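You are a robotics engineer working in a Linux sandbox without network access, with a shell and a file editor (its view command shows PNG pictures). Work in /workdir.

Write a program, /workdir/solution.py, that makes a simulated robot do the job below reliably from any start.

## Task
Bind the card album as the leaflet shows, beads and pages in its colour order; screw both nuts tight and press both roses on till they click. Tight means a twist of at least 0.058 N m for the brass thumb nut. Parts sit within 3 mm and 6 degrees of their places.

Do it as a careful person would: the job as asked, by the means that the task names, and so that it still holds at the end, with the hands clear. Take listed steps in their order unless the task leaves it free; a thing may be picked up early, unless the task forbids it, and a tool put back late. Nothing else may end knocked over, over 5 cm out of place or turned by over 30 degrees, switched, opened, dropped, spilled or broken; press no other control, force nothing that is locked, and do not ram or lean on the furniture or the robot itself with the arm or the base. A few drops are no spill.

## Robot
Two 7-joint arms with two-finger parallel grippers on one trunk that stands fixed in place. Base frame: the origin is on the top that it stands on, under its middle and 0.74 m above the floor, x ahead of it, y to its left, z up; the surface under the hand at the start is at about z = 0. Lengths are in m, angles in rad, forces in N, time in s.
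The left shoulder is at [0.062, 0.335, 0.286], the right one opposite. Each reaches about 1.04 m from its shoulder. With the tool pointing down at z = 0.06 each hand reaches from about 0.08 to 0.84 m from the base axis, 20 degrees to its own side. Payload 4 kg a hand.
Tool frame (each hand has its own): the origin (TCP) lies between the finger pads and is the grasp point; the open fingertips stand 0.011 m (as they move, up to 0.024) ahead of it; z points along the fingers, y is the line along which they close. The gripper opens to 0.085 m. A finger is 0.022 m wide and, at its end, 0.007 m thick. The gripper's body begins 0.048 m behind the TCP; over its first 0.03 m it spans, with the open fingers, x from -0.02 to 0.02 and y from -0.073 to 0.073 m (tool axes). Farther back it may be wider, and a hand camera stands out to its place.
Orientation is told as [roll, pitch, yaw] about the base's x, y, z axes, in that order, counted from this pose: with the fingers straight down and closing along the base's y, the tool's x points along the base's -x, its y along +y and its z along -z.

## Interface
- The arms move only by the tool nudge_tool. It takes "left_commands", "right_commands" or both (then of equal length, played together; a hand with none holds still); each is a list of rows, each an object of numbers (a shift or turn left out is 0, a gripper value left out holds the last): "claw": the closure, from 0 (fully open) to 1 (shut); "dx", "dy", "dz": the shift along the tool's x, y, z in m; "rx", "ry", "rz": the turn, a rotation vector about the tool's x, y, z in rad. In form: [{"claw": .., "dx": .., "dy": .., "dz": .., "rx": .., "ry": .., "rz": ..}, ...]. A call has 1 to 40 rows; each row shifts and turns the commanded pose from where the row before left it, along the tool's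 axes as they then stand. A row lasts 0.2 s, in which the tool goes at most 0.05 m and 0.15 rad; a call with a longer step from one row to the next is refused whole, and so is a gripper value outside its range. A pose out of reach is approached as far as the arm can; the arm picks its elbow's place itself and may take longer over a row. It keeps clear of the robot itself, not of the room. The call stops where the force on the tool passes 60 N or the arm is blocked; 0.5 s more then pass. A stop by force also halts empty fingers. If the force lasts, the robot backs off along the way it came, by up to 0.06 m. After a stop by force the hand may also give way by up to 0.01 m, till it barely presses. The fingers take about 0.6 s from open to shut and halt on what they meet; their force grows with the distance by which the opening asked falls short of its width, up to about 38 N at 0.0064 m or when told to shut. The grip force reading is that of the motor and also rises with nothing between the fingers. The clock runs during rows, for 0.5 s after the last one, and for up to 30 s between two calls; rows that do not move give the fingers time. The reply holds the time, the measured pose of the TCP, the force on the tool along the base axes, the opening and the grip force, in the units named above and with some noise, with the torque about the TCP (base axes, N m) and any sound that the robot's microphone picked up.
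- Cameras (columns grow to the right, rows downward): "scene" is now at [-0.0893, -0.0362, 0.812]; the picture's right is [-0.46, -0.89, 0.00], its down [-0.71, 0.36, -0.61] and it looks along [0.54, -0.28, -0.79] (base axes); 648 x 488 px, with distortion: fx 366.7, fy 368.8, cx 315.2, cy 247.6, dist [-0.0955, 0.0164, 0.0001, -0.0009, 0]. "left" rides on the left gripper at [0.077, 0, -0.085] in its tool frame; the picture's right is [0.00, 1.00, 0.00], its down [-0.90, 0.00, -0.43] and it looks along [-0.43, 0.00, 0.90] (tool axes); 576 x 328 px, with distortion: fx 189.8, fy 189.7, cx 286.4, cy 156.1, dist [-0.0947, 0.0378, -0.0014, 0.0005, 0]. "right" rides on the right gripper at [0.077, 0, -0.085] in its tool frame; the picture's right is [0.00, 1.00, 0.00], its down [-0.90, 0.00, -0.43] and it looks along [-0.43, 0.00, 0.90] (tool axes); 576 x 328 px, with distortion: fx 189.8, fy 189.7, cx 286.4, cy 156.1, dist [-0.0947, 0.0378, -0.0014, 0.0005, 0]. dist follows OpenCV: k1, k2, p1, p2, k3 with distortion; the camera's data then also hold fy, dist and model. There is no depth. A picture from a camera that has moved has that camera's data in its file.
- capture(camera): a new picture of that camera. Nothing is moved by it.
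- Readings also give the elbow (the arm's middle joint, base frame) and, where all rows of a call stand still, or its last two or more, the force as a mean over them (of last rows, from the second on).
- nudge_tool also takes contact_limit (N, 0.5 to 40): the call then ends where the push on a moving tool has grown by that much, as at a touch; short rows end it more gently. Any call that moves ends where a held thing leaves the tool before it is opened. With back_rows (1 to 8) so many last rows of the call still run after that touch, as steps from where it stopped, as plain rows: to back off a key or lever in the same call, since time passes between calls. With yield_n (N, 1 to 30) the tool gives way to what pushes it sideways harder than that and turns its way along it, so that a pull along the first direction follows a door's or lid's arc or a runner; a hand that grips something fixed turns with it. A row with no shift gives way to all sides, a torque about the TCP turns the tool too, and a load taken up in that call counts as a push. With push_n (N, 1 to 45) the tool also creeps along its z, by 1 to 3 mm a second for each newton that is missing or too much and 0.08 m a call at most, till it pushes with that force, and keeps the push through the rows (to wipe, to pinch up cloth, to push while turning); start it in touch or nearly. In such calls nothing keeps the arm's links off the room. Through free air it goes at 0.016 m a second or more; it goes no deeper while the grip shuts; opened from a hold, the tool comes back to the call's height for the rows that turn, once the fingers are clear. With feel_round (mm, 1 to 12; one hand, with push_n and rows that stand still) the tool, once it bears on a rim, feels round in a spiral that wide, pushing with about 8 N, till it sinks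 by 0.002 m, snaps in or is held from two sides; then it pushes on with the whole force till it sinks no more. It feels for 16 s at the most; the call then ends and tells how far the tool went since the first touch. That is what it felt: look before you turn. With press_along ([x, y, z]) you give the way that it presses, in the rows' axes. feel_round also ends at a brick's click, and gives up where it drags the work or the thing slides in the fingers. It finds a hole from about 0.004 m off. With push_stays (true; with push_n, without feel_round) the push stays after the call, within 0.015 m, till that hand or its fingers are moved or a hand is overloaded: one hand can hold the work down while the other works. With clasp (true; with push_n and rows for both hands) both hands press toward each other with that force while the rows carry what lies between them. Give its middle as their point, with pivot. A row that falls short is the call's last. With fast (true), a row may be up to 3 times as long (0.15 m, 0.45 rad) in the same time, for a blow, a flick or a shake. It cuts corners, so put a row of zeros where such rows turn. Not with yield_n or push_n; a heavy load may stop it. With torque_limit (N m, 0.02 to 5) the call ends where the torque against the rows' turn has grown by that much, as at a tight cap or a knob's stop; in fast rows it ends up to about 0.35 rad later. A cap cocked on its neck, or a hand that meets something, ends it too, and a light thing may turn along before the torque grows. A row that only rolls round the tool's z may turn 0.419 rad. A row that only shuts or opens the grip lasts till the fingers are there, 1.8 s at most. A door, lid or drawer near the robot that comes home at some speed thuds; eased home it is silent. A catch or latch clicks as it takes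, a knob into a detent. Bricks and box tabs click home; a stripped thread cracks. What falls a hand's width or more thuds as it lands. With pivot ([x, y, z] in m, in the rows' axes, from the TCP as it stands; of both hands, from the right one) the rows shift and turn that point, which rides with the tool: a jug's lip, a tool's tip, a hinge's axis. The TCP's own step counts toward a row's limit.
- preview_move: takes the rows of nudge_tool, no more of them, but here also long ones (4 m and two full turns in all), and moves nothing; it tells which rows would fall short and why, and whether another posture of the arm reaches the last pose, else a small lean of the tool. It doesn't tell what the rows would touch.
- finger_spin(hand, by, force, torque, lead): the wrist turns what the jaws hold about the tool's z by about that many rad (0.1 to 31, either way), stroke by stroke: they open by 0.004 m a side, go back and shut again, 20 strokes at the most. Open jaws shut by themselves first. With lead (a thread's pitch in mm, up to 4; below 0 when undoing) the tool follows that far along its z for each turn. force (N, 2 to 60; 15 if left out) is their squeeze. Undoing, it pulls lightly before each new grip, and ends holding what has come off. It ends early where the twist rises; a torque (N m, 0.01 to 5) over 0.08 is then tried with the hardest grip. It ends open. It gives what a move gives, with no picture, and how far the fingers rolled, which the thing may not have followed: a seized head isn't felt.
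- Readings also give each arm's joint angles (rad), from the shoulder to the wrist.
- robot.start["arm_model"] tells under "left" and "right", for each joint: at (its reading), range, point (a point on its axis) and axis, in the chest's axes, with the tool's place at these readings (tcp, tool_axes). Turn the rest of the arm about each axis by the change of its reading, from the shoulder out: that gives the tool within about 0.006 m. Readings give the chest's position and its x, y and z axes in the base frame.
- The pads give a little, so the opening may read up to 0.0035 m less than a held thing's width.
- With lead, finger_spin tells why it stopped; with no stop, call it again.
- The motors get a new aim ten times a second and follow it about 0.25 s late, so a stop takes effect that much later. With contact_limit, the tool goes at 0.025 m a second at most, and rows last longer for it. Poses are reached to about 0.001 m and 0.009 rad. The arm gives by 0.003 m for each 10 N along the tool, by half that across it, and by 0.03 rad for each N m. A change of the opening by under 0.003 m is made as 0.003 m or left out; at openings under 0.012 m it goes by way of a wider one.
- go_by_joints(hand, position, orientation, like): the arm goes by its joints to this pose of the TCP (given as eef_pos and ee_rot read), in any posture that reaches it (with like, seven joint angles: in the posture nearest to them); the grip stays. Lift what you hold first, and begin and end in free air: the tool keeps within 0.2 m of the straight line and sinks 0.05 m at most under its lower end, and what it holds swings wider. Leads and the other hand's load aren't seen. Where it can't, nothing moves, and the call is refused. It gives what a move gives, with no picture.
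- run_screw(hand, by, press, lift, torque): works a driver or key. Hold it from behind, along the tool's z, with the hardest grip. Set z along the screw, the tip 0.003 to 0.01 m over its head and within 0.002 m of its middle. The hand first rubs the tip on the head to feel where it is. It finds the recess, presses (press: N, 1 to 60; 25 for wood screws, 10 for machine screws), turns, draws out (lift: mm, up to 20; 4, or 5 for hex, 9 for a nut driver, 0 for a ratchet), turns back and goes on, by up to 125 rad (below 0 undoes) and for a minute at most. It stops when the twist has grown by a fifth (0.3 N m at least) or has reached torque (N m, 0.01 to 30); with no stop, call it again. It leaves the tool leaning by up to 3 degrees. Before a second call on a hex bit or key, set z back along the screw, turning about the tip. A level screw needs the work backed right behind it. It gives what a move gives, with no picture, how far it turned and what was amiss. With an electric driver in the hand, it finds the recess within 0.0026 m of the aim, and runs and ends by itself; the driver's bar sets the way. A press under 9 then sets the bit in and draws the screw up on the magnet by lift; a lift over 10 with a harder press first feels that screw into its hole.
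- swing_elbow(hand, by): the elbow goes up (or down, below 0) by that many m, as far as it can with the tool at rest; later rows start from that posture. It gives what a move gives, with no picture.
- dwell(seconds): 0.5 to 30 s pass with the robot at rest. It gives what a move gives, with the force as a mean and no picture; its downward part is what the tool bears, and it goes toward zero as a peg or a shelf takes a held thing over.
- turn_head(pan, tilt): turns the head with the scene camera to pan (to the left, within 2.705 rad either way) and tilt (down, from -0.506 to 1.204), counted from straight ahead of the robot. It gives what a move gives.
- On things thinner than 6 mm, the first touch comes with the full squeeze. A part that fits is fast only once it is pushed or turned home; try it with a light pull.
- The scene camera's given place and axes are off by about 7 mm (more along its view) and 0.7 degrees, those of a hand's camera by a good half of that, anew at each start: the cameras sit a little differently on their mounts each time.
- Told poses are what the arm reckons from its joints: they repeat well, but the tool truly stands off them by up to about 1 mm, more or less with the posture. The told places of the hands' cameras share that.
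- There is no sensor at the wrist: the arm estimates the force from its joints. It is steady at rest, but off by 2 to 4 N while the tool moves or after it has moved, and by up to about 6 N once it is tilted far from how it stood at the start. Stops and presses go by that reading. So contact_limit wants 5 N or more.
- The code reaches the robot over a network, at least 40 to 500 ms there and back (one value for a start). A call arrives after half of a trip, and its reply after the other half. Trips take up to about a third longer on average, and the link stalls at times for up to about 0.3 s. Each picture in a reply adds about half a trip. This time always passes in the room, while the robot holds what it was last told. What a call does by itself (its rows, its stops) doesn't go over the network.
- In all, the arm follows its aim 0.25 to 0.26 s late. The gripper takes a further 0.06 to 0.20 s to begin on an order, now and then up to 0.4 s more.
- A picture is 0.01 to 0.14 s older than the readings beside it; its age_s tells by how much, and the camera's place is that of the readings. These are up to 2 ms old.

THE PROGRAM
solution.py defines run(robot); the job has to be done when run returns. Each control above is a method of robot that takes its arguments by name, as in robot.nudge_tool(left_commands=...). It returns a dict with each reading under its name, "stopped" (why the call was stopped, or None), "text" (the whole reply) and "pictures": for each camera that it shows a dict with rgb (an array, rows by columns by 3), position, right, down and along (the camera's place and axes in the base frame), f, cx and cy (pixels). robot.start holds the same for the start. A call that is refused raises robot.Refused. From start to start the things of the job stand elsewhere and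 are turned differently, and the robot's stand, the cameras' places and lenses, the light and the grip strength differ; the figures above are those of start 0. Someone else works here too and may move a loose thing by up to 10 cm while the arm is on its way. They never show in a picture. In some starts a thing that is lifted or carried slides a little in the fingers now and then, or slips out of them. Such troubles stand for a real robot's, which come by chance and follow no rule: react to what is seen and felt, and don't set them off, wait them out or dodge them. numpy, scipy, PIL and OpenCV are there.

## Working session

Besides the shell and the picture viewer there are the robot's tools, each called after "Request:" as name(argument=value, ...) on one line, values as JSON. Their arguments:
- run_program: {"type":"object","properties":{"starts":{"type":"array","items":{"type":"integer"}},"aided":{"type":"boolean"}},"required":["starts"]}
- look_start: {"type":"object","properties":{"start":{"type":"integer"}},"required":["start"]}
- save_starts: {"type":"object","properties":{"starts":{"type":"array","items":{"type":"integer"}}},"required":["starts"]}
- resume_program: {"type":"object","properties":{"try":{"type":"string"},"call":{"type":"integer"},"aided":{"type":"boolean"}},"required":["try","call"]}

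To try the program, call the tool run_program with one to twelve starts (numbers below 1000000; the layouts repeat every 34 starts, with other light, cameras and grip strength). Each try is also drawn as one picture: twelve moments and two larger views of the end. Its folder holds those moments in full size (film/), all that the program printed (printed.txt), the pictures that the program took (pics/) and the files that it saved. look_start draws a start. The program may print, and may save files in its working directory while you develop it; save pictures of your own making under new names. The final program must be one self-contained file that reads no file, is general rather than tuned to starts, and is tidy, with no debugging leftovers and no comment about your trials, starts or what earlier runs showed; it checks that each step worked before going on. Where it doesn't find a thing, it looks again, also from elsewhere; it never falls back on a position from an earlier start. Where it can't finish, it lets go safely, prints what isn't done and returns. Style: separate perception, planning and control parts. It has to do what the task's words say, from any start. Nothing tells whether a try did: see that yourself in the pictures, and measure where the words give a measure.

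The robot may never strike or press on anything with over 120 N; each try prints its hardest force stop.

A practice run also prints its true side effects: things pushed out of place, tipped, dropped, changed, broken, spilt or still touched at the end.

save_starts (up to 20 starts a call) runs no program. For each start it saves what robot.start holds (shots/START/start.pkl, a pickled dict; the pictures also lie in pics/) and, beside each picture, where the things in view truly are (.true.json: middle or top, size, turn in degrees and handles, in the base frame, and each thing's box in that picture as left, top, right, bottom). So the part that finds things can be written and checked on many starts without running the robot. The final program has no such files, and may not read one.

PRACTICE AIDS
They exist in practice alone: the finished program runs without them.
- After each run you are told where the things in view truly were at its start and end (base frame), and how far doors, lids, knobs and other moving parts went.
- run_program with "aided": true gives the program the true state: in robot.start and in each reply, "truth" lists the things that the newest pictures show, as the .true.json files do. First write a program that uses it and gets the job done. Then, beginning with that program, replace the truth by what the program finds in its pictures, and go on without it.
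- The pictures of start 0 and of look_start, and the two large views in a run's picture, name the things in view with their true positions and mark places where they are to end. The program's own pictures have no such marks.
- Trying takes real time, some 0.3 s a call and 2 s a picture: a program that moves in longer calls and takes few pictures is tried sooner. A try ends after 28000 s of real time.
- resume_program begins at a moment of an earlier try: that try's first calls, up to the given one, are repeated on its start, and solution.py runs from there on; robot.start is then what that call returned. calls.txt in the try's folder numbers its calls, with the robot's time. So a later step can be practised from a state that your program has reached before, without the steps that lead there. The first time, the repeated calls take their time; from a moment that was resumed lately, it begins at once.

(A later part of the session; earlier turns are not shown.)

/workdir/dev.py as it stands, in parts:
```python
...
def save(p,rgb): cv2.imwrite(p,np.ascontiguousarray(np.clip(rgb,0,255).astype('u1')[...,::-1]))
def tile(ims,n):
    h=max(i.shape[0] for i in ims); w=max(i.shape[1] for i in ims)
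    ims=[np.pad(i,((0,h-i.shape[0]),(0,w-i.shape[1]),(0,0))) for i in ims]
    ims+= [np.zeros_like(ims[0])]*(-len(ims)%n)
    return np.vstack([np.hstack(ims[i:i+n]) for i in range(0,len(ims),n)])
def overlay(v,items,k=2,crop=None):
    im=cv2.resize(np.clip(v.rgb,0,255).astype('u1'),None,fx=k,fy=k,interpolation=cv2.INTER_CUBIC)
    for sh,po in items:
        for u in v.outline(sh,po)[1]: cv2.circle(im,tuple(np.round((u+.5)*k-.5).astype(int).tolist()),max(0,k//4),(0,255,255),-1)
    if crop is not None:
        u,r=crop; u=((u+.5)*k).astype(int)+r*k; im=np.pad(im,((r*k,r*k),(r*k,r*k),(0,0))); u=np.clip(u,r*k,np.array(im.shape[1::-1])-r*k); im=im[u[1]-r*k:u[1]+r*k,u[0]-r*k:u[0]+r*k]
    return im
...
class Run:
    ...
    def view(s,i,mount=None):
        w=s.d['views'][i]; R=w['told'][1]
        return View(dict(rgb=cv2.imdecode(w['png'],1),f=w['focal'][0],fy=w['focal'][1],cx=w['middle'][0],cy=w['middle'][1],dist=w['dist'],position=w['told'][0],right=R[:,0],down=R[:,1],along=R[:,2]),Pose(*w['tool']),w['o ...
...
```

```bash
cd /workdir && awk '/^c345 /,/^c463 /' runs/020_start439/notes.txt | cut -c1-170; cat exp7.py; cat dev.py
```

```text
c345 p84 t566 album True [ 0.1426 -0.0934  0.    ] 0.109 0.645
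c345 p84 t566 seated pink bead [ 0.11 -0.28 -1.01] [-0. -0. -0.] 0.734
c345 p84 t566 ===== pink bead 1
c347 p85 t568 examined pink bead [ 0.4283 -0.0144  0.    ] 0.000 0.490
c347 p85 t568 bring near pink bead 90.000 0.000
c349 p86 t570 hover [1.94 1.2  0.01] 0.416 1.000
c349 p86 t570 flank [ 0.2  -0.27]
c350 p86 t572 search
c366 p94 t605 examined pink bead [ 0.4292 -0.0229  0.007 ] 57.971 0.623
c366 p94 t605 bring near pink bead 100.000 10.000
c368 p95 t608 hover [ 1.39 -0.69 -0.01] 0.325 1.000
c368 p95 t608 flank [ 0.22 -0.27]
c371 p96 t611 examined nut [ 0.4757 -0.0603  0.006 ] 0.000 0.906
c373 p97 t614 examined rose [ 0.6559 -0.3361  0.006 ] 0.000 0.914
c375 p98 t618 examined rose [ 0.3167 -0.3395  0.006 ] 0.000 0.871
c378 p99 t628 examined pink bead [ 0.4309 -0.0116 -0.    ] 0.000 0.475
c378 p99 t628 bring near pink bead 90.000 -10.000
c381 p100 t641 hover [-0.35 -1.12 -0.  ] 0.330 1.000
c381 p100 t641 flank [ 0.21 -0.23]
c384 p101 t646 examined nut [ 0.6685 -0.0197  0.0053] 34.444 0.601
c384 p101 t646 search
c400 p109 t681 examined pink bead [ 0.4297 -0.0228  0.007 ] 60.120 0.622
c400 p109 t681 bring near pink bead 100.000 10.000
c402 p110 t686 hover [ 0.9887 -0.9354 -0.0113] 0.317 1.000
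c402 p110 t686 flank [ 0.23 -0.25]
c405 p111 t688 examined nut [ 0.4757 -0.0604  0.006 ] 0.000 0.888
c407 p112 t691 examined rose [ 0.6558 -0.336   0.006 ] 0.000 0.932
c409 p113 t694 examined rose [ 0.3169 -0.3397  0.006 ] 0.000 0.875
c411 p114 t698 examined pink bead [ 0.4268 -0.0243  0.008 ] 72.112 0.523
c411 p114 t698 bring near pink bead 90.000 20.000
c413 p115 t702 hover [ 0.0918  0.114  -0.0035] 0.362 1.000
c413 p115 t702 flank [ 0.2  -0.26]
c416 p116 t705 examined nut [ 0.6689 -0.0197  0.0053] 33.608 0.616
c416 p116 t705 search
c432 p124 t741 examined pink bead [ 0.4313 -0.0053  0.0085] 81.199 0.573
c432 p124 t741 bring near pink bead 90.000 -10.000
c434 p125 t744 hover [-1.22 -0.03 -0.  ] 0.558 1.000
c434 p125 t744 flank [0.51 0.09]
c436 p125 t748 gripped 0.016 [ 0.6   0.   19.28] [ 0.6   0.74 19.28]
c442 p125 t769 straighten [-0.68  1.7  -1.68  2.03  0.88  1.02  0.93] 1.748
c444 p125 t774 straightened [-0.54  0.58 -1.21  1.54  0.55  1.4   1.03] 0.671
c446 p126 t779 examined pink bead [ 0.3118 -0.0628  0.006 ] 0.000 0.924
c448 p127 t782 hover [-0.0697  0.1632 -0.0174] 0.751 1.000
c448 p127 t782 flank [0.35 0.04]
c450 p127 t786 gripped 0.017 [-0.96 -0.   25.73] [-0.96  0.24 25.73]
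c454 p128 t798 held [0.102  0.1836 0.3279] [0. 0. 0.] 0.523
c454 p128 t798 posts 0.406 True
c455 p128 t799 lined up [-0.2381  0.0382  0.6449] [-0.95  3.02  6.69]
c463 p129 t812 album True [-0.1528 -0.1663  0.    ] -0.479 0.625
LIMIT[1]=420
def _txt(h): return [t for t in h.reading['text'].split('\n') if not t.startswith(('left_','right_','chest','head','t:'))]
def _setup(b):
    b.make_ready(); b.explore(); b.straighten(); b.inspect(b.spins()[0])
def _roll(h,angle,step=.3,**o):
    c=h.command=h.pose; n=int(np.ceil(abs(angle)/step)); j=h.joints[6]; st=h.follow([c@Pose(np.zeros(3),turn(Z*angle*(i+1)/n)) for i in range(n)],**o); h.command=h.pose
    return round(j-h.joints[6],3)
def _rose(b,offs,f,r):
    h=b.hand; sc=b.scene; cov=[t for t in sc.loose if t.kind=='front cover'][0]; sc.loose.remove(cov); sc.loose.append(Thing('back cover',sc.album.pose))
    al=sc.album=Album(cov.pose,[Thing('front cover',Pose(np.zeros(3)))])
    for idx in (0,1):
        spin=b.spins()[0]; b.fetch('rose',[spin]); seat=al.seat('rose',idx); tip=seat.p[2]+STUD_HEIGHT
        b.line_up(seat,tip,spin); g=b.over_seat(seat,tip,spin); c=h.command
        def dz(): return np.round((h.pose.p-g.p)@al.pose.R*1e3,1).tolist()
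        h.move(c.shifted(al.pose.R@np.array([*offs[idx],0])*1e-3)); h.lower_gently(g.p[2]-.008,5); note('TOUCH',offs[idx],dz(),_txt(h))
        st=h.follow([],rest=10,push_n=f,feel_round=r); note('FEEL',dz(),h.read('wrist_force'),_txt(h)); h.command=h.pose
        if 'snap' not in h.reading['text']:
            h.follow([],rest=10,push_n=35); note('PUSH',dz(),h.read('wrist_force'),_txt(h)); h.command=h.pose
        h.rise(h.pose.p[2]+.001); note('UP',dz(),h.read('wrist_force')); b.release(); al.fitted.append(Thing('rose',seat)); v,_=b.inspect(spin); p=fit_pose([v],ROSE,al.pose@seat,slack(.001,.002,0,0)); note('rose at',(al.pose.inverse()@p).p*1e3-seat.p*1e3,support([v],ROSE,p))
def _nut(b,mode,push=15,limit=None,grip=0.,force=8):
    h=b.hand; al=b.scene.album; spin=b.spins()[0]
    if mode=='spin':
        for lim in (.04,.07,.12):
            for a in (1.,-1.): note('FREE',lim,_roll(h,a,.1,torque_limit=lim),h.read('wrist_torque'),_txt(h))
        for _ in range(6): h.call('dwell',seconds=.5); note('DWELL',h.read('wrist_torque'))
    b.fetch('nut',[spin]); seat=Pose(POSTS[0]+Z*.068); b.line_up(seat,POST_TOP,spin); z0=b.over_seat(seat,POST_TOP,spin).p[2]
    h.lower_gently(z0-.009,5); note('nut touch',(h.pose.p[2]-z0)*1e3); z=h.pose.p[2]
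    def see():
        v=h.look(); p=fit_pose([v],NUT,v.tool@b.held.pose,slack(.002,.003,0,0),(4,3,2,1.5)); note('  nut z',p.p*1e3)
    def fs(by,**k):
        h.call('finger_spin',hand='right',by=by,**dict(dict(force=force,torque=.075,lead=1.0),**k)); note('SPIN',by,k,(h.pose.p[2]-z0)*1e3,h.pose.p*1e3,_txt(h)); see()
    if mode in('spin','lead'):
        for _ in range(3): fs(17.9,lead=1. if mode=='spin' else 2.5)
    else:
        fs(17.9); fs(9)
        for k in range(6):
            _roll(h,h.joints[6]-.6,.4); h.set_opening(grip); o=h.opening
            h.follow([],rest=5,push_n=push); z1=h.pose.p[2]
            got=_roll(h,3.,.1 if limit else .2,push_n=push,**(dict(torque_limit=limit) if limit else {})); note('STROKE',got,o,(z1-z0)*1e3,(h.pose.p[2]-z0)*1e3,h.read('wrist_force'),h.read('wrist_torque'),_txt(h))
            if k>=3:
                T=[]
                for _ in range(3): h.call('dwell',seconds=.5); T.append(h.read('wrist_torque')[2])
                note('   T',T)
            h.rise(h.pose.p[2]+.0002*push); h.set_opening(.034); see()
    b.release(); b.inspect(spin)
def EXPERIMENT(b):
    _setup(b); x=b.robot.start['right_eef_pos']; k=PLAN[min(PLAN,key=lambda q:np.linalg.norm(np.array(q)-x))]; k(b)
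PLAN={(0.4513,-0.3034,0.333):lambda b:_nut(b,'spin'),(0.4872,-0.5147,0.3366):lambda b:_nut(b,'lead',force=15),
(0.446,-0.3108,0.3251):lambda b:_nut(b,'rows',15,.08),(0.3832,-0.3854,0.3252):lambda b:_nut(b,'rows',15,.15),(0.4827,-0.3438,0.2847):lambda b:_nut(b,'rows',15,.3),
(0.4969,-0.4247,0.3261):lambda b:_nut(b,'rows',18,None),(0.4245,-0.3393,0.3092):lambda b:_nut(b,'rows',8,None),
(0.5264,-0.4499,0.2682):lambda b:_rose(b,((0,0),(1.5,1.5)),30,3),(0.4747,-0.465,0.3525):lambda b:_rose(b,((0,0),(0,-2)),30,4),(0.501,-0.3394,0.2623):lambda b:_rose(b,((-1,0),(2,0)),20,3),
(0.5077,-0.4585,0.286):lambda b:_rose(b,((-1,0),(-3,0)),20,3),(0.35,-0.2976,0.347):lambda b:_rose(b,((0,2),(-1,0)),40,3)}
import glob,pickle,time,json,sys,os
for _f in sorted(glob.glob('/workdir/src/[a-z]_*.py')): exec(compile(open(_f).read(),_f,'exec'))
def note(*w): pass
np.set_printoptions(precision=4,suppress=True,linewidth=190)
def oldview(l,m=np.zeros(6)):
    p,r=l; return View(p,Pose(np.array(r['right_eef_pos']),Rotation.from_euler('xyz',r['right_ee_rot']).as_matrix()@TOOL_DOWN),r['right_gripper_width'],m,np.ones(3,'f'))
def oldlog(run):
    L=pickle.load(open(f'/workdir/runs/{run}/log.pkl','rb')); return L
def save(p,rgb): cv2.imwrite(p,np.ascontiguousarray(np.clip(rgb,0,255).astype('u1')[...,::-1]))
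def tile(ims,n):
    h=max(i.shape[0] for i in ims); w=max(i.shape[1] for i in ims)
    ims=[np.pad(i,((0,h-i.shape[0]),(0,w-i.shape[1]),(0,0))) for i in ims]
    ims+= [np.zeros_like(ims[0])]*(-len(ims)%n)
    return np.vstack([np.hstack(ims[i:i+n]) for i in range(0,len(ims),n)])
def overlay(v,items,k=2,crop=None):
    im=cv2.resize(np.clip(v.rgb,0,255).astype('u1'),None,fx=k,fy=k,interpolation=cv2.INTER_CUBIC)
    for sh,po in items:
        for u in v.outline(sh,po)[1]: cv2.circle(im,tuple(np.round((u+.5)*k-.5).astype(int).tolist()),max(0,k//4),(0,255,255),-1)
    if crop is not None:
        u,r=crop; u=((u+.5)*k).astype(int)+r*k; im=np.pad(im,((r*k,r*k),(r*k,r*k),(0,0))); u=np.clip(u,r*k,np.array(im.shape[1::-1])-r*k); im=im[u[1]-r*k:u[1]+r*k,u[0]-r*k:u[0]+r*k]
    return im
_s=open('/workdir/footer.py').read(); exec(_s[_s.index('def _enc'):_s.index('_STATES = {}')].replace('_enc','enc').replace('_dec','dec'))
class Run:
    def __init__(s,name):
        s.dir=sorted(glob.glob(f'/workdir/runs/{name}'))[-1]; s.d=pickle.load(open(s.dir+'/dev.pkl','rb')); s.mount=s.d['mount']; s.gains=s.d.get('gains',np.ones(3,'f')); s.log=s.d['log']; s.n=len(s.d['views'])
    def view(s,i,mount=None):
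        w=s.d['views'][i]; R=w['told'][1]
        return View(dict(rgb=cv2.imdecode(w['png'],1),f=w['focal'][0],fy=w['focal'][1],cx=w['middle'][0],cy=w['middle'][1],dist=w['dist'],position=w['told'][0],right=R[:,0],down=R[:,1],along=R[:,2]),Pose(*w['tool']),w['opening'],s.mount if mount is None else mount,s.gains)
    def state(s,c=None):
        k=sorted(s.d['states']); k=k[0] if c is None else [x for x in k if x<=c][-1]
        return {a:dec(b) for a,b in s.d['states'][k].items()}

def dataset():
    D=pickle.load(open('/workdir/data.pkl','rb'))
    for n,d in D.items():
        r=Run(n); r.mount=d['mount']; r.gains=colour_gains([r.view(i) for i in range(7)]); yield n,d,r

class FakeRobot:
    def __init__(s,reading): s.start=reading
def binder(name,c=None):
    r=Run(name); st=r.state(max(r.d['states']) if c is None else c); reading=[l[3] for l in r.log if l[0]<=st['call'] and 'right_eef_pos' in l[3]][-1]
    b=object.__new__(Binder); b.hand=Hand(FakeRobot(reading),'right'); b.hand.mount=st['mount']; b.hand.gains=st['gains']; b.hand.command=st['command']; b.kinematics=st['kin']; b.scene=st['scene']; b.planner=Planner(b.kinematics,b.scene); b.held=st['held']; b.steps=st['steps']; b.run=r; b.random=np.random.default_rng()
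    return b
```

```bash
cd /workdir && cat src/a_base.py src/f_scene.py src/h_planner.py
```

```text
"""Binds the card album with the right arm, in the order that its leaflet shows."""

import copy
import functools
import itertools
from dataclasses import dataclass, field

import cv2
import numpy as np
from scipy.ndimage import binary_fill_holes
from scipy.spatial.transform import Rotation

# ======================================================================================
# Geometry
# ======================================================================================

X, Y, Z = np.eye(3)
TOOL_DOWN = np.diag([-1.0, 1.0, -1.0])


def unit(v):
    return v / np.linalg.norm(v, axis=-1, keepdims=True)


def wrap(angle):
    return (angle + np.pi) % (2 * np.pi) - np.pi


def turn(rotation_vector):
    return cv2.Rodrigues(np.asarray(rotation_vector, float))[0]


def rotation_vector(matrix):
    return Rotation.from_matrix(matrix).as_rotvec()


def turn_onto(a, b):
    """The least rotation that takes the unit vector a to b."""
    axis = np.cross(a, b)
    return turn(axis * np.arctan2(np.linalg.norm(axis), a @ b) / (np.linalg.norm(axis) + 1e-12))


@dataclass(frozen=True)
class Pose:
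    """A place p and axes R (as columns)."""

    p: np.ndarray
    R: np.ndarray = field(default_factory=lambda: np.eye(3))

    @staticmethod
    def level(x, y, z, yaw=0.0):
        return Pose(np.array([x, y, z], float), turn(Z * yaw))

    def __call__(self, points):
        return np.asarray(points) @ self.R.T + self.p

    def __matmul__(self, other):
        return Pose(self(other.p), self.R @ other.R)

    def inverse(self):
        return Pose(-self.R.T @ self.p, self.R.T)

    def shifted(self, shift):
        return Pose(self.p + shift, self.R)

    def at_height(self, z):
        return self.shifted(Z * (z - self.p[2]))

    def adjusted(self, step):
        """Shifted by step[:3] and turned about its own place by step[3:]."""
        return Pose(self.p + step[:3], turn(step[3:]) @ self.R)

    @property
    def yaw(self):
        return np.arctan2(self.R[1, 0], self.R[0, 0])

    @property
    def tilt(self):
        """The angle between its z and the vertical, whichever end is up."""
        return np.arccos(min(1.0, abs(self.R[2, 2])))


def tool_axes(yaw, lean=0.0):
    """Fingers down, turned by yaw; a positive lean brings the camera's side up."""
    return turn(Z * yaw) @ TOOL_DOWN @ turn(Y * lean)


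def ring(radius, centre=(0, 0, 0), count=24):
    angles = np.arange(count) * 2 * np.pi / count
    return np.c_[radius * np.cos(angles), radius * np.sin(angles), np.zeros(count)] + centre


def prism(centre, radius, height, count=12):
    return np.vstack([ring(radius, centre, count), ring(radius, centre + height * Z, count)])


def corners_of(x0, x1, y0, y1, z=0.0):
    return np.array([[x0, y0, z], [x1, y0, z], [x1, y1, z], [x0, y1, z]])


def lattice(*axes):
    return np.stack(np.meshgrid(*axes, indexing="ij"), -1).reshape(-1, len(axes))


def outside_rectangle(local, half):
    """The signed distance of points from a rectangle about the origin."""
    excess = np.abs(local[..., :2]) - half
    return np.linalg.norm(np.maximum(excess, 0), axis=-1) + np.minimum(excess.max(-1), 0)


# ======================================================================================
# Perception: what is known of the scene
# ======================================================================================


@dataclass
class Album:
    """The back cover, and what has been put on it with poses in its frame."""

    pose: Pose
    fitted: list = field(default_factory=list)

    def things(self):
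        return [Thing("back cover", self.pose)] + [Thing(thing.kind, self.pose @ thing.pose) for thing in self.fitted]

    def top(self):
        """The uppermost board, in the album's frame."""
        boards = [thing for thing in self.fitted if isinstance(thing.shape, Board)]
        return boards[-1] if boards else Thing("back cover", Pose(np.zeros(3)))

    def level(self):
        return self.top().pose.p[2] + self.top().shape.height

    def posts(self):
        return Posts(min(0.03, POST_TOP - self.level() - 0.003))

    def caps(self):
        """The bodies of its nuts and roses, which hide the posts and studs."""
        return [body for thing in self.things() if thing.kind in ("nut", "rose") for body in thing.bodies(0.002)]

    def seat(self, kind, index):
        """Where the first or second thing of a kind goes next, in the album's frame."""
        if isinstance(SHAPES[kind], Board):
            return Pose(Z * (self.level() + BEAD.height))
        return Pose((STUDS if kind == "rose" else POSTS)[index] + Z * self.level())

    def locate(self, view):
        """Finds the album anew by its uppermost board and its posts; returns whether it did."""
        top, view = self.top(), view.without(self.caps())
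        expected = self.pose @ top.pose
        pose = fit_pose([view], top.shape, expected, slack(0.003, 0.001, 0.02, 0.03))
        if support([view], top.shape, pose) < 0.6:
            pose = next((board.pose for board in find_boards(view, expected.p[2]) if board.kind == top.kind), None)
            if pose is None:
                return False
        if np.linalg.norm((pose(POSTS) - expected(POSTS))[:, :2], axis=1).max() > 0.0015:
            self.pose = Pose.level(*pose.p[:2], MAT_TOP, pose.yaw)
        self.refine(view, self.posts())
        return True

    def is_seated(self, view, thing, rise=0.003):
        """Whether the picture shows a fitted thing at its place, or at most so much higher."""
        place = self.pose @ thing.pose
        tilt = 0.02 * isinstance(thing.shape, Board)
        pose = fit_pose([view], thing.shape, place, slack(0.001, 0.002, tilt, tilt))
        error = place.inverse() @ pose
        note("seated", thing.kind, error.p * 1e3, rotation_vector(error.R) * 1e3, support([view], thing.shape, pose))
        return (support([view], thing.shape, pose) > 0.45 and np.linalg.norm(error.p[:2]) < 0.003
                and error.p[2] < rise and np.linalg.norm(rotation_vector(error.R)) < 0.1)

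    def refine(self, view, pins):
        """Corrects the pose by the posts or a stud; returns whether they could be made out."""
        pose = fit_pose([view], pins, self.pose, slack(0.001, 0.0001, 0, 0.01), (3, 2, 1.5))
        seen = support([view], pins, pose) > 0.35
        if seen:
            self.pose = pose.at_height(MAT_TOP)
        return seen

    def is_in_place(self, view):
        """Whether the picture shows the uppermost board where it is thought to be."""
        top = self.top()
        pose = fit_pose([view], top.shape, self.pose @ top.pose, slack(0.0005, 0.0005, 0.005, 0.005), (1.5,))
        return support([view], top.shape, pose) > 0.55


@dataclass
class Scene:
    table: Table
    leaflet: Pose
    album: Album
    loose: list

    def covered(self):
        """Convex bodies behind which no small part can be made out."""
        boards = [thing for thing in self.loose if isinstance(thing.shape, Board)]
        bodies = [body for thing in boards + self.album.things() for body in thing.bodies(0.003)]
        (x, y), width = BOARD_HALF + 0.003, SHEET_HALF_WIDTH + 0.005
        return bodies + [self.album.pose(lattice([-x, x], [-y, y], [0, self.album.level()])),
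                         self.leaflet(np.vstack([lattice([-width, width], [-0.003, 0.3], [0.0]),
                                                 on_sheet([-width, width], [0.2])])),
                         lattice([0, 1.2], [-1, self.table.right_edge + 0.002], [0.0]),
                         lattice([-0.2, 0.115], [-1, 1], [0.0])]

    def notice(self, view):
        """Brings the loose things that this picture shows up to date."""
        self.notice_boards(view)
        covered = self.covered()
        found = find_parts(view, self.table, covered)
        for thing in found:
            if thing.kind == "white bead" and self.album.top().kind == "front cover":
                thing.kind = "rose"  # no beads are left by then
        for thing in [thing for thing in self.loose if isinstance(thing.shape, Round)]:
            twin = nearest(found, thing.middle, 0.012)
            if twin and {twin.kind, thing.kind} == {"pink bead", "white bead"}:
                twin.kind = thing.kind = "pink bead"
            if twin and twin.score < 0.9 * thing.score:
                found.remove(twin)
            elif twin or in_plain_sight(view, thing.middle, 0.02, covered):
                self.loose.remove(thing)
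        self.loose += found

    def notice_boards(self, view, search=False):
        for board in [thing for thing in self.loose if isinstance(thing.shape, Board)]:
            if view.outline(board.shape, board.pose)[3] > 0.55 and steepness(view, board.middle) < 0.9:
                pose = fit_pose([view], board.shape, board.pose, slack(0.002, 0.0005, 0.005, 0.02), (3, 2))
                if support([view], board.shape, pose) < 0.55:
                    self.loose.remove(board)
                    search = True
        for board in find_boards(view) if search else []:
            if np.linalg.norm((board.pose.p - self.album.pose.p)[:2]) > 0.06 and board.kind != "back cover" and (
                    board.kind not in [thing.kind for thing in self.album.fitted]):
                self.loose = [thing for thing in self.loose if thing.kind != board.kind] + [board]


def nearest(things, place, within=np.inf):
    distances = [np.linalg.norm((thing.middle - place)[:2]) for thing in things]
    return things[int(np.argmin(distances))] if things and min(distances) < within else None


def steepness(view, point):
    """The angle from the vertical at which the camera sees a point."""
    return np.arccos(unit(view.camera.p - point)[2])


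def in_plain_sight(view, point, radius, covered):
    ground = GroundMap(view, point[2], 0.004, steepest=0.85)
    around = np.linalg.norm(ground.points - point, axis=2)
    bare = ~ground.behind(covered)
    return around.min() < 0.004 and ground.seen[around < radius].all() and bare[around < 0.004].all()


def fit_held(view, held):
    """A thing in the fingers, with its pose in the tool frame; it may have slid or turned between the pads."""
    shape, guess = held.shape, view.tool @ held.pose
    if isinstance(shape, Round):
        poses = [fit_pose([view], shape, guess, slack(0.0006, 0.0007, 0, 0), (3, 2, 1.5))]
    else:
        poses = [fit_pose([view], shape, guess, slack(0.002, 0.002, 0.05, 0.03), (5, 3, 2, 1.5))]
    if support([view], shape, poses[0]) < (0.7 if isinstance(shape, Board) else 0.3):
        pivot = view.tool @ Pose(held.handle[1](Z * held.handle[0].shoulder / 2))
        shifts = lattice(np.linspace(-0.006, 0.006, 9), [0.0], np.linspace(-0.003, 0.006, 7)) @ view.tool.R.T
        swings = [best_shift(view, shape, pivot @ Pose(np.zeros(3), turn(Y * angle)) @ pivot.inverse() @ guess, shifts)
                  for angle in np.linspace(-0.6, 0.6, 41)]
        poses.append(fit_pose([view], shape, max(swings, key=lambda swing: swing[0])[1],
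                              slack(0.001, 0.001, 0.03, 0.03), (3, 2, 1.5)))
    return max((Thing(held.kind, view.tool.inverse() @ pose, support([view], shape, pose)) for pose in poses),
               key=lambda fit: fit.score)


# ======================================================================================
# Planning: clearance, routes, grasps and places to set things down
# ======================================================================================

TRAVEL_HEIGHT = 0.13  # of the TCP; a held thing then clears the posts
HUB = np.array([0.48, -0.25, 0.28])  # of the TCP, where the arm has room to change its posture
USUAL_POSTURE = np.array([-0.5, 0.6, -1.5, 2.1, 0.65, 1.1, 1.8])
YAWS = np.radians(np.arange(0, 360, 10))
SPINS = np.radians([0, 15, -15, 30, -30])  # of the hand against the album, with the posts in sight
LEANS = np.radians([0, 10, -10, 20, -20, 30, -30, 40, 50, 58])


class Relief:
    """The height of whatever stands on the table, in cells of a millimetre."""

    CORNER, CELLS = np.array([0.0, -0.56]), np.array([1150, 900])

    def __init__(self, scene, bodies):
        self.heights = np.zeros(self.CELLS, np.float32)
        (x, y), width = scene.table.mat_half + 0.001, SHEET_HALF_WIDTH + 0.01
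        fixed = [scene.table.mat(corners_of(-x, x, -y, y, MAT_TOP))]
        for height in np.arange(0.008, SHEET_LENGTH * np.cos(SHEET_LEAN) + 0.008, 0.008):
            front = (height - 0.008) * np.tan(SHEET_LEAN) - 0.002
            fixed.append(scene.leaflet(corners_of(-width, width, front, 0.3, height)))
        for body in sorted(fixed + bodies, key=lambda body: body[:, 2].max()):
            outline = cv2.convexHull(np.ascontiguousarray(self.cells(body)[:, ::-1]))
            cv2.fillConvexPoly(self.heights, outline, float(body[:, 2].max()))

    def cells(self, points):
        return ((points[..., :2] - self.CORNER) * 1000 + 0.5).astype(np.int32)

    def clearance(self, points):
        """How far a set of points, along the last axis but one, could sink."""
        i, j = np.moveaxis(np.clip(self.cells(points), 0, self.CELLS - 1), -1, 0)
        return (points[..., 2] - self.heights[i, j]).min(-1)


def box_surface(low, high, spacing):
    points = lattice(*[np.linspace(a, b, int((b - a) / spacing) + 2) for a, b in zip(low, high)])
    return points[(np.isclose(points, low) | np.isclose(points, high)).any(1)]


@functools.lru_cache(maxsize=None)
def hand_points(opening, margin=0.002):
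    """Points all over the hand, grown sideways by the margin."""
    grow = np.array([margin, margin, 0.0])
    boxes = [*finger_boxes(opening), *WRIST_BOXES]
    spacings = [0.007, 0.012, 0.02, 0.03] * 2 + [0.03, 0.05, 0.07, 0.035]
    return np.vstack([box_surface(low - grow, high + grow, spacing)
                      for (low, high), spacing in zip(boxes, spacings)]).astype(np.float32)


def underside(shape, margin=0.0):
    """Points of a thing's underside."""
    if isinstance(shape, Round):
        return np.vstack([prism(np.zeros(3), shape.radius + margin, shape.height), np.zeros(3)])
    return lattice(*[np.linspace(-half, half, 13) for half in BOARD_HALF + margin], [0.0])


def jaw_opening(shape):
    """The opening with which the fingers come down round a thing."""
    return round(2 * (shape if isinstance(shape, Round) else KNOB).radius + 0.012, 3)


def centred(thing):
    """A thing in the tool frame, once the shutting fingers have squared it up between them."""
    shape, handle = thing.handle
    middle, axis = handle(Z * shape.shoulder / 2), handle.R[:, 2]
    squared = unit(axis * [1, 0, 1]) if abs(axis[1]) < 0.6 else Y * np.sign(axis[1])
    return Thing(thing.kind, Pose(middle * [1, 0, 1], turn_onto(axis, squared)) @ thing.pose.shifted(-middle))


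def landing_cost(thing, tilt):
    """How far from ready a round part is once it is let go with its axis at this angle from upright."""
    if thing.shape is BEAD:
        tilt = min(tilt, np.pi - tilt)
    if tilt < 0.8:
        return tilt**2
    return 1.5 if abs(tilt - np.pi / 2) < 0.13 else 4.0


def best_landing(thing, axis_in_tool, lean):
    """The lean at which to set down a thing that was taken with this lean, and what that leaves to do."""
    if isinstance(thing.shape, Board):
        return min(((landing_cost(thing, np.arccos(min(1.0, (tool_axes(0, end) @ axis_in_tool)[2]))), end)
                    for end in lean + np.linspace(-0.2, 0.2, 21)))[::-1]
    tilts = [np.arccos(np.clip((tool_axes(0, end) @ axis_in_tool)[2], -1, 1)) for end in LEANS]
    return min((landing_cost(thing, tilt) + 0.1 * abs(end), end) for tilt, end in zip(tilts, LEANS))[::-1]


def viewpoint(axes, target, height=TRAVEL_HEIGHT, upward=0.0):
    """The tool's pose from which the target shows that many rad above the middle of the picture."""
    sight = axes @ turn(Y * (upward - 0.445)) @ Z
    camera_height = height + (axes @ CAMERA_IN_TOOL)[2]
    return Pose(target + sight * (camera_height - target[2]) / sight[2] - axes @ CAMERA_IN_TOOL, axes)


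class Planner:
    def __init__(self, kinematics, scene):
        self.kinematics, self.scene = kinematics, scene

    def relief(self, target):
        """The relief of the scene with this thing in it, less its handle."""
        others = [thing for thing in self.scene.loose + self.scene.album.things() if thing is not target]
        return Relief(self.scene, [body for thing in others for body in thing.bodies(0.001)] + target.bodies(0.001)[1:])

    def route(self, start, joints, goal, load=np.zeros((0, 3))):
        """Poses that lead up, across and down to the goal with the joints at the end, or None."""
        points = np.vstack([hand_points(0.04), load])
        relief = Relief(self.scene, [body for thing in self.scene.album.things() for body in thing.bodies(0.005)])
        high_start, high_goal = (pose.at_height(max(pose.p[2], TRAVEL_HEIGHT)) for pose in (start, goal))
        least = min(0.012, relief.clearance(np.array([high_start(points), high_goal(points)])).min() - 0.002)
        middle = self.scene.table.mat.p[1]
        aside = [pose.shifted(Y * min(0.0, middle - pose.p[1])) for pose in (high_start, high_goal)]
        hub = np.array([0.5, middle, TRAVEL_HEIGHT])
        spin = wrap(lean_and_yaw(goal.R)[1] - lean_and_yaw(start.R)[1])
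        turns = sorted((-1, 0, 1), key=lambda extra: abs(spin + 2 * np.pi * extra))
        for extra in [extra for extra in turns if abs(joints[6] + spin + 2 * np.pi * extra) < 4.6]:
            for leave, arrive in ((high_start, high_goal), aside, (Pose(hub, start.R), Pose(hub, goal.R))):
                across = line(high_start, leave) + line(leave, arrive, extra) + line(arrive, high_goal)
                poses = line(start, high_start) + across + line(high_goal, goal)
                if all(relief.clearance(pose(points)) > least for pose in across):
                    end = self.kinematics.follow(poses, joints)
                    if end is not None:
                        return poses, end
        return None

    def way_back(self, joints):
        """Postures that lead clear of the leaflet to the usual one at the hub, or none."""
        usual = self.kinematics.inverse(Pose(HUB, TOOL_DOWN), USUAL_POSTURE, SWIVEL)
        usual[6] = np.clip(joints[6], -2.4, 2.4)
        relief, points = Relief(self.scene, []), hand_points(0.04)
        if any(relief.clearance(self.kinematics.forward(posture)[0](points)) < 0.08
               for posture in np.linspace(joints, usual, 20)):
            return []
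        return np.linspace(joints, usual, int(np.abs(usual - joints).max()) + 2)[1:]

    def grasps(self, thing, yaws, leans, near_yaw):
        """Poses of the tool that take the thing, the best first, each with its lean."""
        handle, pose = thing.handle
        relief, opening = self.relief(thing), jaw_opening(thing.shape)
        core = pose(np.linspace(0.05, 0.95, 8)[:, None] * Z * handle.shoulder)
        middle, tip = core.mean(0), fingertip(2 * handle.radius)
        tight = np.vstack([hand_points(opening), hand_points(round(2 * handle.radius, 3))[:80]])
        loose = hand_points(opening, 0.006)
        found = []
        for yaw, lean in itertools.product(yaws, leans):
            axes = tool_axes(yaw, lean)
            if not self.kinematics.reaches(middle - tip * axes[:, 2], axes):
                continue
            offsets = np.arange(-0.009, 0.0091, 0.003)
            places = middle - tip * axes[:, 2] + offsets[:, None] * tool_axes(yaw)[:, 0]
            room = relief.clearance(places[:, None] + tight @ axes.T) - 0.0025
            sink = np.minimum(room, 0.008)
            places[:, 2] -= sink
            local = (core - places[:, None]) @ axes
            inside = np.minimum(0.011 - np.abs(local[..., 0]), tip - local[..., 2])
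            hold = np.clip(inside / 0.004, 0, 1).mean(1)
            cramped = relief.clearance(places[:, None] + loose @ axes.T) < 0
            costs = 2 * (1 - hold) + 0.5 * cramped + 12 * np.abs(offsets)
            best = np.argmin(costs)
            if hold[best] > 0.2:
                axis = pose.R[:, 2] @ axes
                cost = costs[best] + 0.8 * abs(lean) + 0.6 * abs(axis[1]) + 0.08 * abs(wrap(yaw - near_yaw))
                found.append((cost + best_landing(thing, axis, lean)[1], Pose(places[best], axes), lean))
        return [grasp[1:] for grasp in sorted(found, key=lambda grasp: grasp[0])]

    def is_easy_to_take(self, thing):
        """Whether the hand could come down squarely on a board that lies so."""
        if isinstance(thing.shape, Round):
            return True
        flat = Thing(thing.kind, Pose.level(*thing.pose.p[:2], MAT_TOP, thing.pose.yaw))
        return len(self.grasps(flat, flat.pose.yaw + SPINS, [0.0], 0.0)) >= 3

    def parkings(self, thing, in_hand, lean, start, reserved=(), ignoring=()):
        """Poses of the tool that set the thing down on free mat in easy reach, the best first."""
        table, is_board = self.scene.table, isinstance(thing.shape, Board)
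        others = [other for other in self.scene.loose if other is not thing and other not in ignoring]
        bodies = [body for other in others + list(reserved) + self.scene.album.things() for body in other.bodies(0.002)]
        relief = Relief(self.scene, bodies)
        spots = table.mat(lattice(*[np.arange(0.025 - half, half - 0.025, 0.012) for half in table.mat_half], [0.0]))
        spots = spots[self.kinematics.reaches(spots * 1.0, TOOL_DOWN)
                      & (np.abs(np.linalg.norm((spots - self.kinematics.shoulder)[:, :2], axis=1) - 0.49) < 0.19)]
        held = Thing(thing.kind, in_hand)
        handle = held.handle[1](Z * held.handle[0].height / 2)
        footprint = in_hand(underside(thing.shape, 0.003))
        around = ring(0.022, count=16) * (thing.shape.radius / 0.022 + 0.9) if not is_board else np.zeros((1, 3))
        hand = hand_points(jaw_opening(thing.shape))
        found = []
        for yaw in YAWS[::2]:
            axes = tool_axes(yaw, lean)
            lowest = (np.vstack([in_hand(underside(thing.shape)), hand]) @ axes.T)[:, 2].min()
            places = spots - axes @ handle * [1, 1, 0] + Z * (MAT_TOP - lowest)
            places = places[self.kinematics.reaches(places, axes)]
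            room = np.vstack([footprint @ axes.T, around + axes @ handle]) * [1, 1, 0] + lowest * Z
            places = places[relief.clearance(places[:, None] + room.astype(np.float32)) > -0.001]
            if is_board:
                places = places[table.off_mat(places + axes @ in_hand.p) < -0.03]
            overhang = np.maximum(table.off_mat(places[:, None] + room[::6]), 0).max(1)
            costs = (np.linalg.norm(places - start.p, axis=1) + 10 * overhang
                     + 0.1 * abs(wrap(yaw - lean_and_yaw(start.R)[1])))
            found += [(costs[index], Pose(places[index], axes)) for index in np.argsort(costs)[:40]]
        return (pose for _, pose in sorted(found, key=lambda parking: parking[0])
                if relief.clearance(pose(hand)) > -0.001)
```

```bash
cd /workdir && cat src/e_parts.py && cat > t11.py <<'E'
from dev import *
r=Run('020_start439')
ims=[]
for i in (85,86,94,95,124,125):
    v=r.view(i); im=overlay(v,[],k=1)
    ims.append(im)
save('o.png',tile(ims,2))
E
python t11.py; ls runs/020_start439; grep -n "pink" runs/020_start439/notes.txt | head -30
```

```text
# ======================================================================================
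# Perception: mat, leaflet and small parts
# ======================================================================================

SHEET_LEAN, SHEET_HALF_WIDTH, SHEET_LENGTH = 0.52, 0.215, 0.33
PANEL_COLUMNS, PANEL_ROWS = np.linspace(-0.207, 0.207, 6), np.linspace(0.277, 0.007, 4)
DARK_GRAIN = np.array([0.025, -0.025])  # from the wood's usual shade to the middle of its range
PRINTED_HUES = {"yellow page": 48, "green page": 110, "blue page": 210, "purple page": 275}


def disc(radius):
    return cv2.getStructuringElement(cv2.MORPH_ELLIPSE, (2 * radius + 1,) * 2)


@dataclass(frozen=True)
class Table:
    """The mat, the table's right edge, and the colours of both."""

    mat: Pose
    mat_half: np.ndarray
    right_edge: float
    shades: tuple

    def off_mat(self, points):
        return outside_rectangle(self.mat.inverse()(points), self.mat_half)

    def ground(self, points):
        return np.where(self.off_mat(points) < 0, MAT_TOP, 0.0)

    def strangeness(self, rgb):
        """How far colours are from those of the mat and the bare top."""
        shade = chroma(rgb)
        return np.minimum(*(np.linalg.norm(shade - known, axis=-1) for known in self.shades))


def find_table(views, boards):
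    grounds = [GroundMap(view, MAT_TOP, 0.0015, steepest=0.9) for view in views]
    bodies = [body for board in boards for body in board.bodies(0.004)]
    points, shades = [], []
    for ground in grounds:
        shade = chroma(ground.rgb)
        green = (shade[..., 0] < -0.1) & (shade[..., 1] < 0) & ground.seen & ~ground.behind(bodies)
        green = cv2.morphologyEx(green.astype(np.uint8), cv2.MORPH_OPEN, np.ones((9, 9))) > 0
        points.append(ground.points[green])
        shades.append(shade[green])
    if sum(map(len, points)) < 10000:
        return None
    centre, size, degrees = cv2.minAreaRect(np.vstack(points)[:, :2].copy())
    quarters = int(np.round(degrees / 90))
    mat, half = Pose.level(*centre, 0.0, np.radians(degrees - 90 * quarters)), np.roll(size, quarters) / 2 + 0.001

    def colours_along(points):
        return np.median(np.vstack([view.colours(points)[view.sees(points)] for view in views]), 0)

    xs = np.linspace(-0.3, 0.3, 80)
    wood = chroma(colours_along(mat(lattice(xs, [-half[1] - 0.008, half[1] + 0.008], [0.0]))))
    ys = centre[1] - half[1] - np.arange(0.008, 0.07, 0.002)
    profile = np.array([colours_along(lattice(centre[0] + xs, [y], [0.0])).sum() for y in ys])
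    edge = ys[1:-1][np.argmax(profile[:-2] - profile[2:])]
    return Table(mat, half, edge, (np.median(np.vstack(shades), 0), wood + DARK_GRAIN))


def on_sheet(across, up):
    """Points of the leaflet's sheet, in a level frame at the middle of its lower edge."""
    return lattice(across, up) @ [[1, 0, 0], [0, np.sin(SHEET_LEAN), np.cos(SHEET_LEAN)]]


def find_leaflet(view, table):
    """The pose at which the lines between the leaflet's panels fall on dark lines of the picture."""
    grey = view.rgb.mean(2)
    darkness = 1 - grey / (cv2.morphologyEx(grey, cv2.MORPH_CLOSE, np.ones((5, 5))) + 1)
    lines = np.minimum(darkness / 0.08, 1) * view.clear
    grid = np.vstack([on_sheet(PANEL_COLUMNS, np.linspace(0.015, 0.27, 18)),
                      on_sheet(np.linspace(-0.2, 0.2, 28), PANEL_ROWS)])
    beside = np.vstack([on_sheet(PANEL_COLUMNS[[0, -1]] + [-0.004, 0.004], np.linspace(0.015, 0.27, 18)),
                        on_sheet(np.linspace(-0.2, 0.2, 28), PANEL_ROWS[1:] + 0.005)])
    best, score = table.mat.shifted(Y * (table.mat_half[1] + 0.04)), 0.0
    for along, across, spin, step in ((0.2, 0.05, 0.12, 0.003), (0.004, 0.004, 0.02, 0.001)):
        shifts = lattice(np.arange(-along, along, step), np.arange(-across, across, step), [0.0])
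        centre, score = best, -1.0
        for yaw in np.arange(-spin, spin, 5 * step):
            pose = centre @ Pose.level(0, 0, 0, yaw)
            on, off = (view.sample(lines, view.project(np.float32(pose(points) + shifts[:, None])))
                       .mean(1) for points in (grid, beside))
            if (on - off).max() > score:
                best, score = pose.shifted(shifts[(on - off).argmax()]), (on - off).max()
    return best, score


def read_leaflet(view, leaflet):
    """The beads and pages of panels 2 to 10, from the lowest up, or None if they are unclear."""

    def patch(number, across, down):
        row, column = divmod(number - 1, 5)
        return view.colours(leaflet(on_sheet(PANEL_COLUMNS[column] + np.linspace(*across, 30),
                                             PANEL_ROWS[row] - np.linspace(*down, 30))))

    order = []
    for number in range(2, 11):
        paper = np.median(patch(number, (0.025, 0.045), (0.005, 0.018)), 0)
        if number % 2 == 0:
            redness = np.median(chroma(200 * patch(number, (0.065, 0.076), (0.005, 0.015)) / paper)[:, 0])
            order.append("pink bead" if redness > 0.35 else "white bead" if abs(redness) < 0.2 else None)
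        else:
            colours = 200 * patch(number, (0.008, 0.03), (0.028, 0.052)) / paper
            hue, saturation, _ = cv2.cvtColor(np.float32([colours]), cv2.COLOR_RGB2HSV)[0].T
            hue = np.radians(hue[saturation >= np.percentile(saturation, 75)])
            order.append(max(PRINTED_HUES, key=lambda name: np.cos(hue - np.radians(PRINTED_HUES[name])).sum()))
    return order if None not in order and sorted(order[1::2]) == sorted(PRINTED_HUES) else None


def name_part(colours, radius, width):
    """What a patch of these colours and this size is; glare may have bleached most of it."""
    red, blue = chroma(colours).T
    if np.percentile(blue, 35) < -0.38:
        return "nut"
    if np.percentile(red + blue, 97) > 0.06 and radius < 0.014:
        return "pink bead"
    return "rose" if width > 0.0245 else "white bead"


def name_bead(view, pose):
    """A bead's name by the colour of its flank, which glare leaves alone."""
    normals = ring(1.0) @ pose.R.T
    normals = normals[np.argsort(-normals @ (view.camera.p - pose.p))[:6]]
    points = np.vstack([pose(Z * share * BEAD.height) + BEAD.radius * normals for share in (0.4, 0.55, 0.7)])
    note("flank", np.median(chroma(view.colours(points)), 0))
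    return "pink bead" if np.median(chroma(view.colours(points)).sum(1)) > 0.12 else "white bead"


def find_parts(view, table, covered, cell=0.001, reach=24):
    """The beads, nuts and roses in a picture, each taken to lie flat; none are sought behind covered."""
    ground = GroundMap(view, 0.012, cell, steepest=0.95)
    bare = ground.seen & ~ground.behind(covered)
    strange = (table.strangeness(ground.rgb) > 0.15) & bare & (ground.rgb.max(2) > 25)
    solid = cv2.morphologyEx(binary_fill_holes(strange).astype(np.uint8), cv2.MORPH_OPEN, disc(3))
    depth = cv2.GaussianBlur(cv2.distanceTransform(solid, cv2.DIST_L2, 5), (0, 0), 1) * cell
    patches = cv2.connectedComponents(solid)[1]
    parts = []
    for index in peaks(depth, 0.0035, 15):
        window = tuple(slice(max(0, i - reach), i + reach + 1) for i in index)
        points, colours = ground.points[window], ground.rgb[window]
        radius = depth[index] + cell
        beyond = np.linalg.norm(points - ground.points[index], axis=2) - radius
        patch = (beyond < 0.005) & (patches[window] == patches[index])
        area, own = patch.sum() * cell**2, colours[patch & strange[window]]
        whole = ground.seen[window][beyond < 0.002].all() and 0 < min(index)
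        if area < 0.00011 or radius > 0.018 or not whole or nearest(parts, ground.points[index], 0.014):
            continue
        around = chroma(colours[(np.abs(beyond - 0.007) < 0.002) & ground.seen[window]])
        if np.mean(np.linalg.norm(around - np.median(chroma(own), 0), axis=1) < 0.07) < 0.25:
            centre = points[patch].mean(0)
            width = np.ptp(points[patch] @ unit(np.cross(centre - ground.eye, Z))) + cell
            parts.append(Thing(name_part(own, radius, width), Pose.level(*centre[:2], table.ground(centre)),
                               1 / np.linalg.norm(centre - ground.eye)))
    return parts


def resting_pose(shape, axis, seen_at, eye, table):
    """The pose of a round part that rests with this axis, its middle on the eye's ray through seen_at."""
    sine = np.linalg.norm(axis[:2])
    ground = MAT_TOP if table.off_mat(seen_at) < (-0.004 if sine else 0.004) else 0.0
    height = ground + shape.radius * sine + shape.height / 2 * abs(axis[2])
    middle = eye + (seen_at - eye) * (height - eye[2]) / (seen_at[2] - eye[2])
    return Pose(middle - axis * shape.height / 2, turn_onto(Z, axis))


def resting_axes(place, table):
    """The axes other than upright that a round part may have there: on its rim, or leaning on the mat."""
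    ways = ring(1.0, count=12) @ table.mat.R.T
    axes = list(ways)
    if -0.004 < table.off_mat(place) < 0.016:
        outward = max(ways[::3], key=lambda way: table.off_mat(place + 0.005 * way))
        axes += [np.sin(tilt) * outward + np.cos(tilt) * Z for tilt in np.radians([15, 25, 35, 45, 55, 70])]
    return axes


def fit_part(view, part, table):
    """A round part with its tilt, from a close picture."""
    shape, shifts = part.shape, lattice(*[np.linspace(-0.0045, 0.0045, 9)] * 2, [0.0])
    upright, *tipped = [best_shift(view, shape, resting_pose(shape, axis, part.middle, view.camera.p, table), shifts)
                        for axis in [Z] + resting_axes(part.middle, table)]
    fits = []
    for _, pose in [upright] + sorted(tipped, key=lambda guess: -guess[0])[:3]:
        pose = fit_pose([view], shape, pose, slack(0.003, 0.0003, 0.1 * (pose is not upright[1]), 0), (2.5, 1.5))
        fits.append(Thing(part.kind, pose, support([view], shape, pose)))

    def credit(fit):
        if fit.pose.tilt > 0.01:
            return fit.score
        in_the_mat = fit.pose.p[2] < MAT_TOP / 2 and table.off_mat(fit.middle) < shape.radius - 0.002
        return fit.score + (-0.3 if in_the_mat else 0.08)

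    return max(fits, key=credit)
calls.txt
dev.pkl
film
film.png
notes.txt
pics
printed.txt
solution.py
1:c18 p7 t46 leaflet 0.391 ['pink bead', 'green page', 'white bead', 'blue page', 'pink bead', 'yellow page', 'white bead', 'purple page', 'pink bead']
5:c22 p8 t60 ===== pink bead 0
6:c24 p9 t63 examined pink bead [ 0.5728 -0.2551  0.006 ] 0.000 0.843
14:c40 p12 t86 seated pink bead [0.1088 0.1317 0.5656] [-0.  0. -0.] 0.757
15:c40 p12 t86 ===== pink bead 1
16:c42 p13 t89 examined pink bead [ 0.3292 -0.1332  0.006 ] 0.000 0.903
24:c58 p16 t113 seated pink bead [ 0.0742 -0.2027  0.0266] [ 0.  0. -0.] 0.809
88:c173 p44 t300 ===== pink bead 0
89:c175 p45 t302 examined pink bead [ 0.2888 -0.1817  0.006 ] 0.000 0.893
97:c191 p48 t327 seated pink bead [-0.2313 -0.176   0.308 ] [-0. -0.  0.] 0.748
98:c191 p48 t327 ===== pink bead 1
99:c193 p49 t330 examined pink bead [ 0.7417 -0.3384  0.006 ] 0.000 0.869
107:c210 p52 t357 seated pink bead [-0.336   0.4261 -0.3104] [-0. -0. -0.] 0.844
167:c313 p78 t517 ===== pink bead 0
170:c318 p79 t527 examined pink bead [ 0.7821 -0.3617  0.006 ] 0.000 0.834
171:c318 p79 t527 bring near pink bead 60.000 -10.000
176:c329 p81 t543 examined pink bead [ 0.7349 -0.3427  0.006 ] 0.000 0.866
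184:c345 p84 t566 seated pink bead [ 0.11 -0.28 -1.01] [-0. -0. -0.] 0.734
185:c345 p84 t566 ===== pink bead 1
186:c347 p85 t568 examined pink bead [ 0.4283 -0.0144  0.    ] 0.000 0.490
187:c347 p85 t568 bring near pink bead 90.000 0.000
191:c366 p94 t605 examined pink bead [ 0.4292 -0.0229  0.007 ] 57.971 0.623
192:c366 p94 t605 bring near pink bead 100.000 10.000
198:c378 p99 t628 examined pink bead [ 0.4309 -0.0116 -0.    ] 0.000 0.475
199:c378 p99 t628 bring near pink bead 90.000 -10.000
204:c400 p109 t681 examined pink bead [ 0.4297 -0.0228  0.007 ] 60.120 0.622
205:c400 p109 t681 bring near pink bead 100.000 10.000
211:c411 p114 t698 examined pink bead [ 0.4268 -0.0243  0.008 ] 72.112 0.523
212:c411 p114 t698 bring near pink bead 90.000 20.000
217:c432 p124 t741 examined pink bead [ 0.4313 -0.0053  0.0085] 81.199 0.573
```

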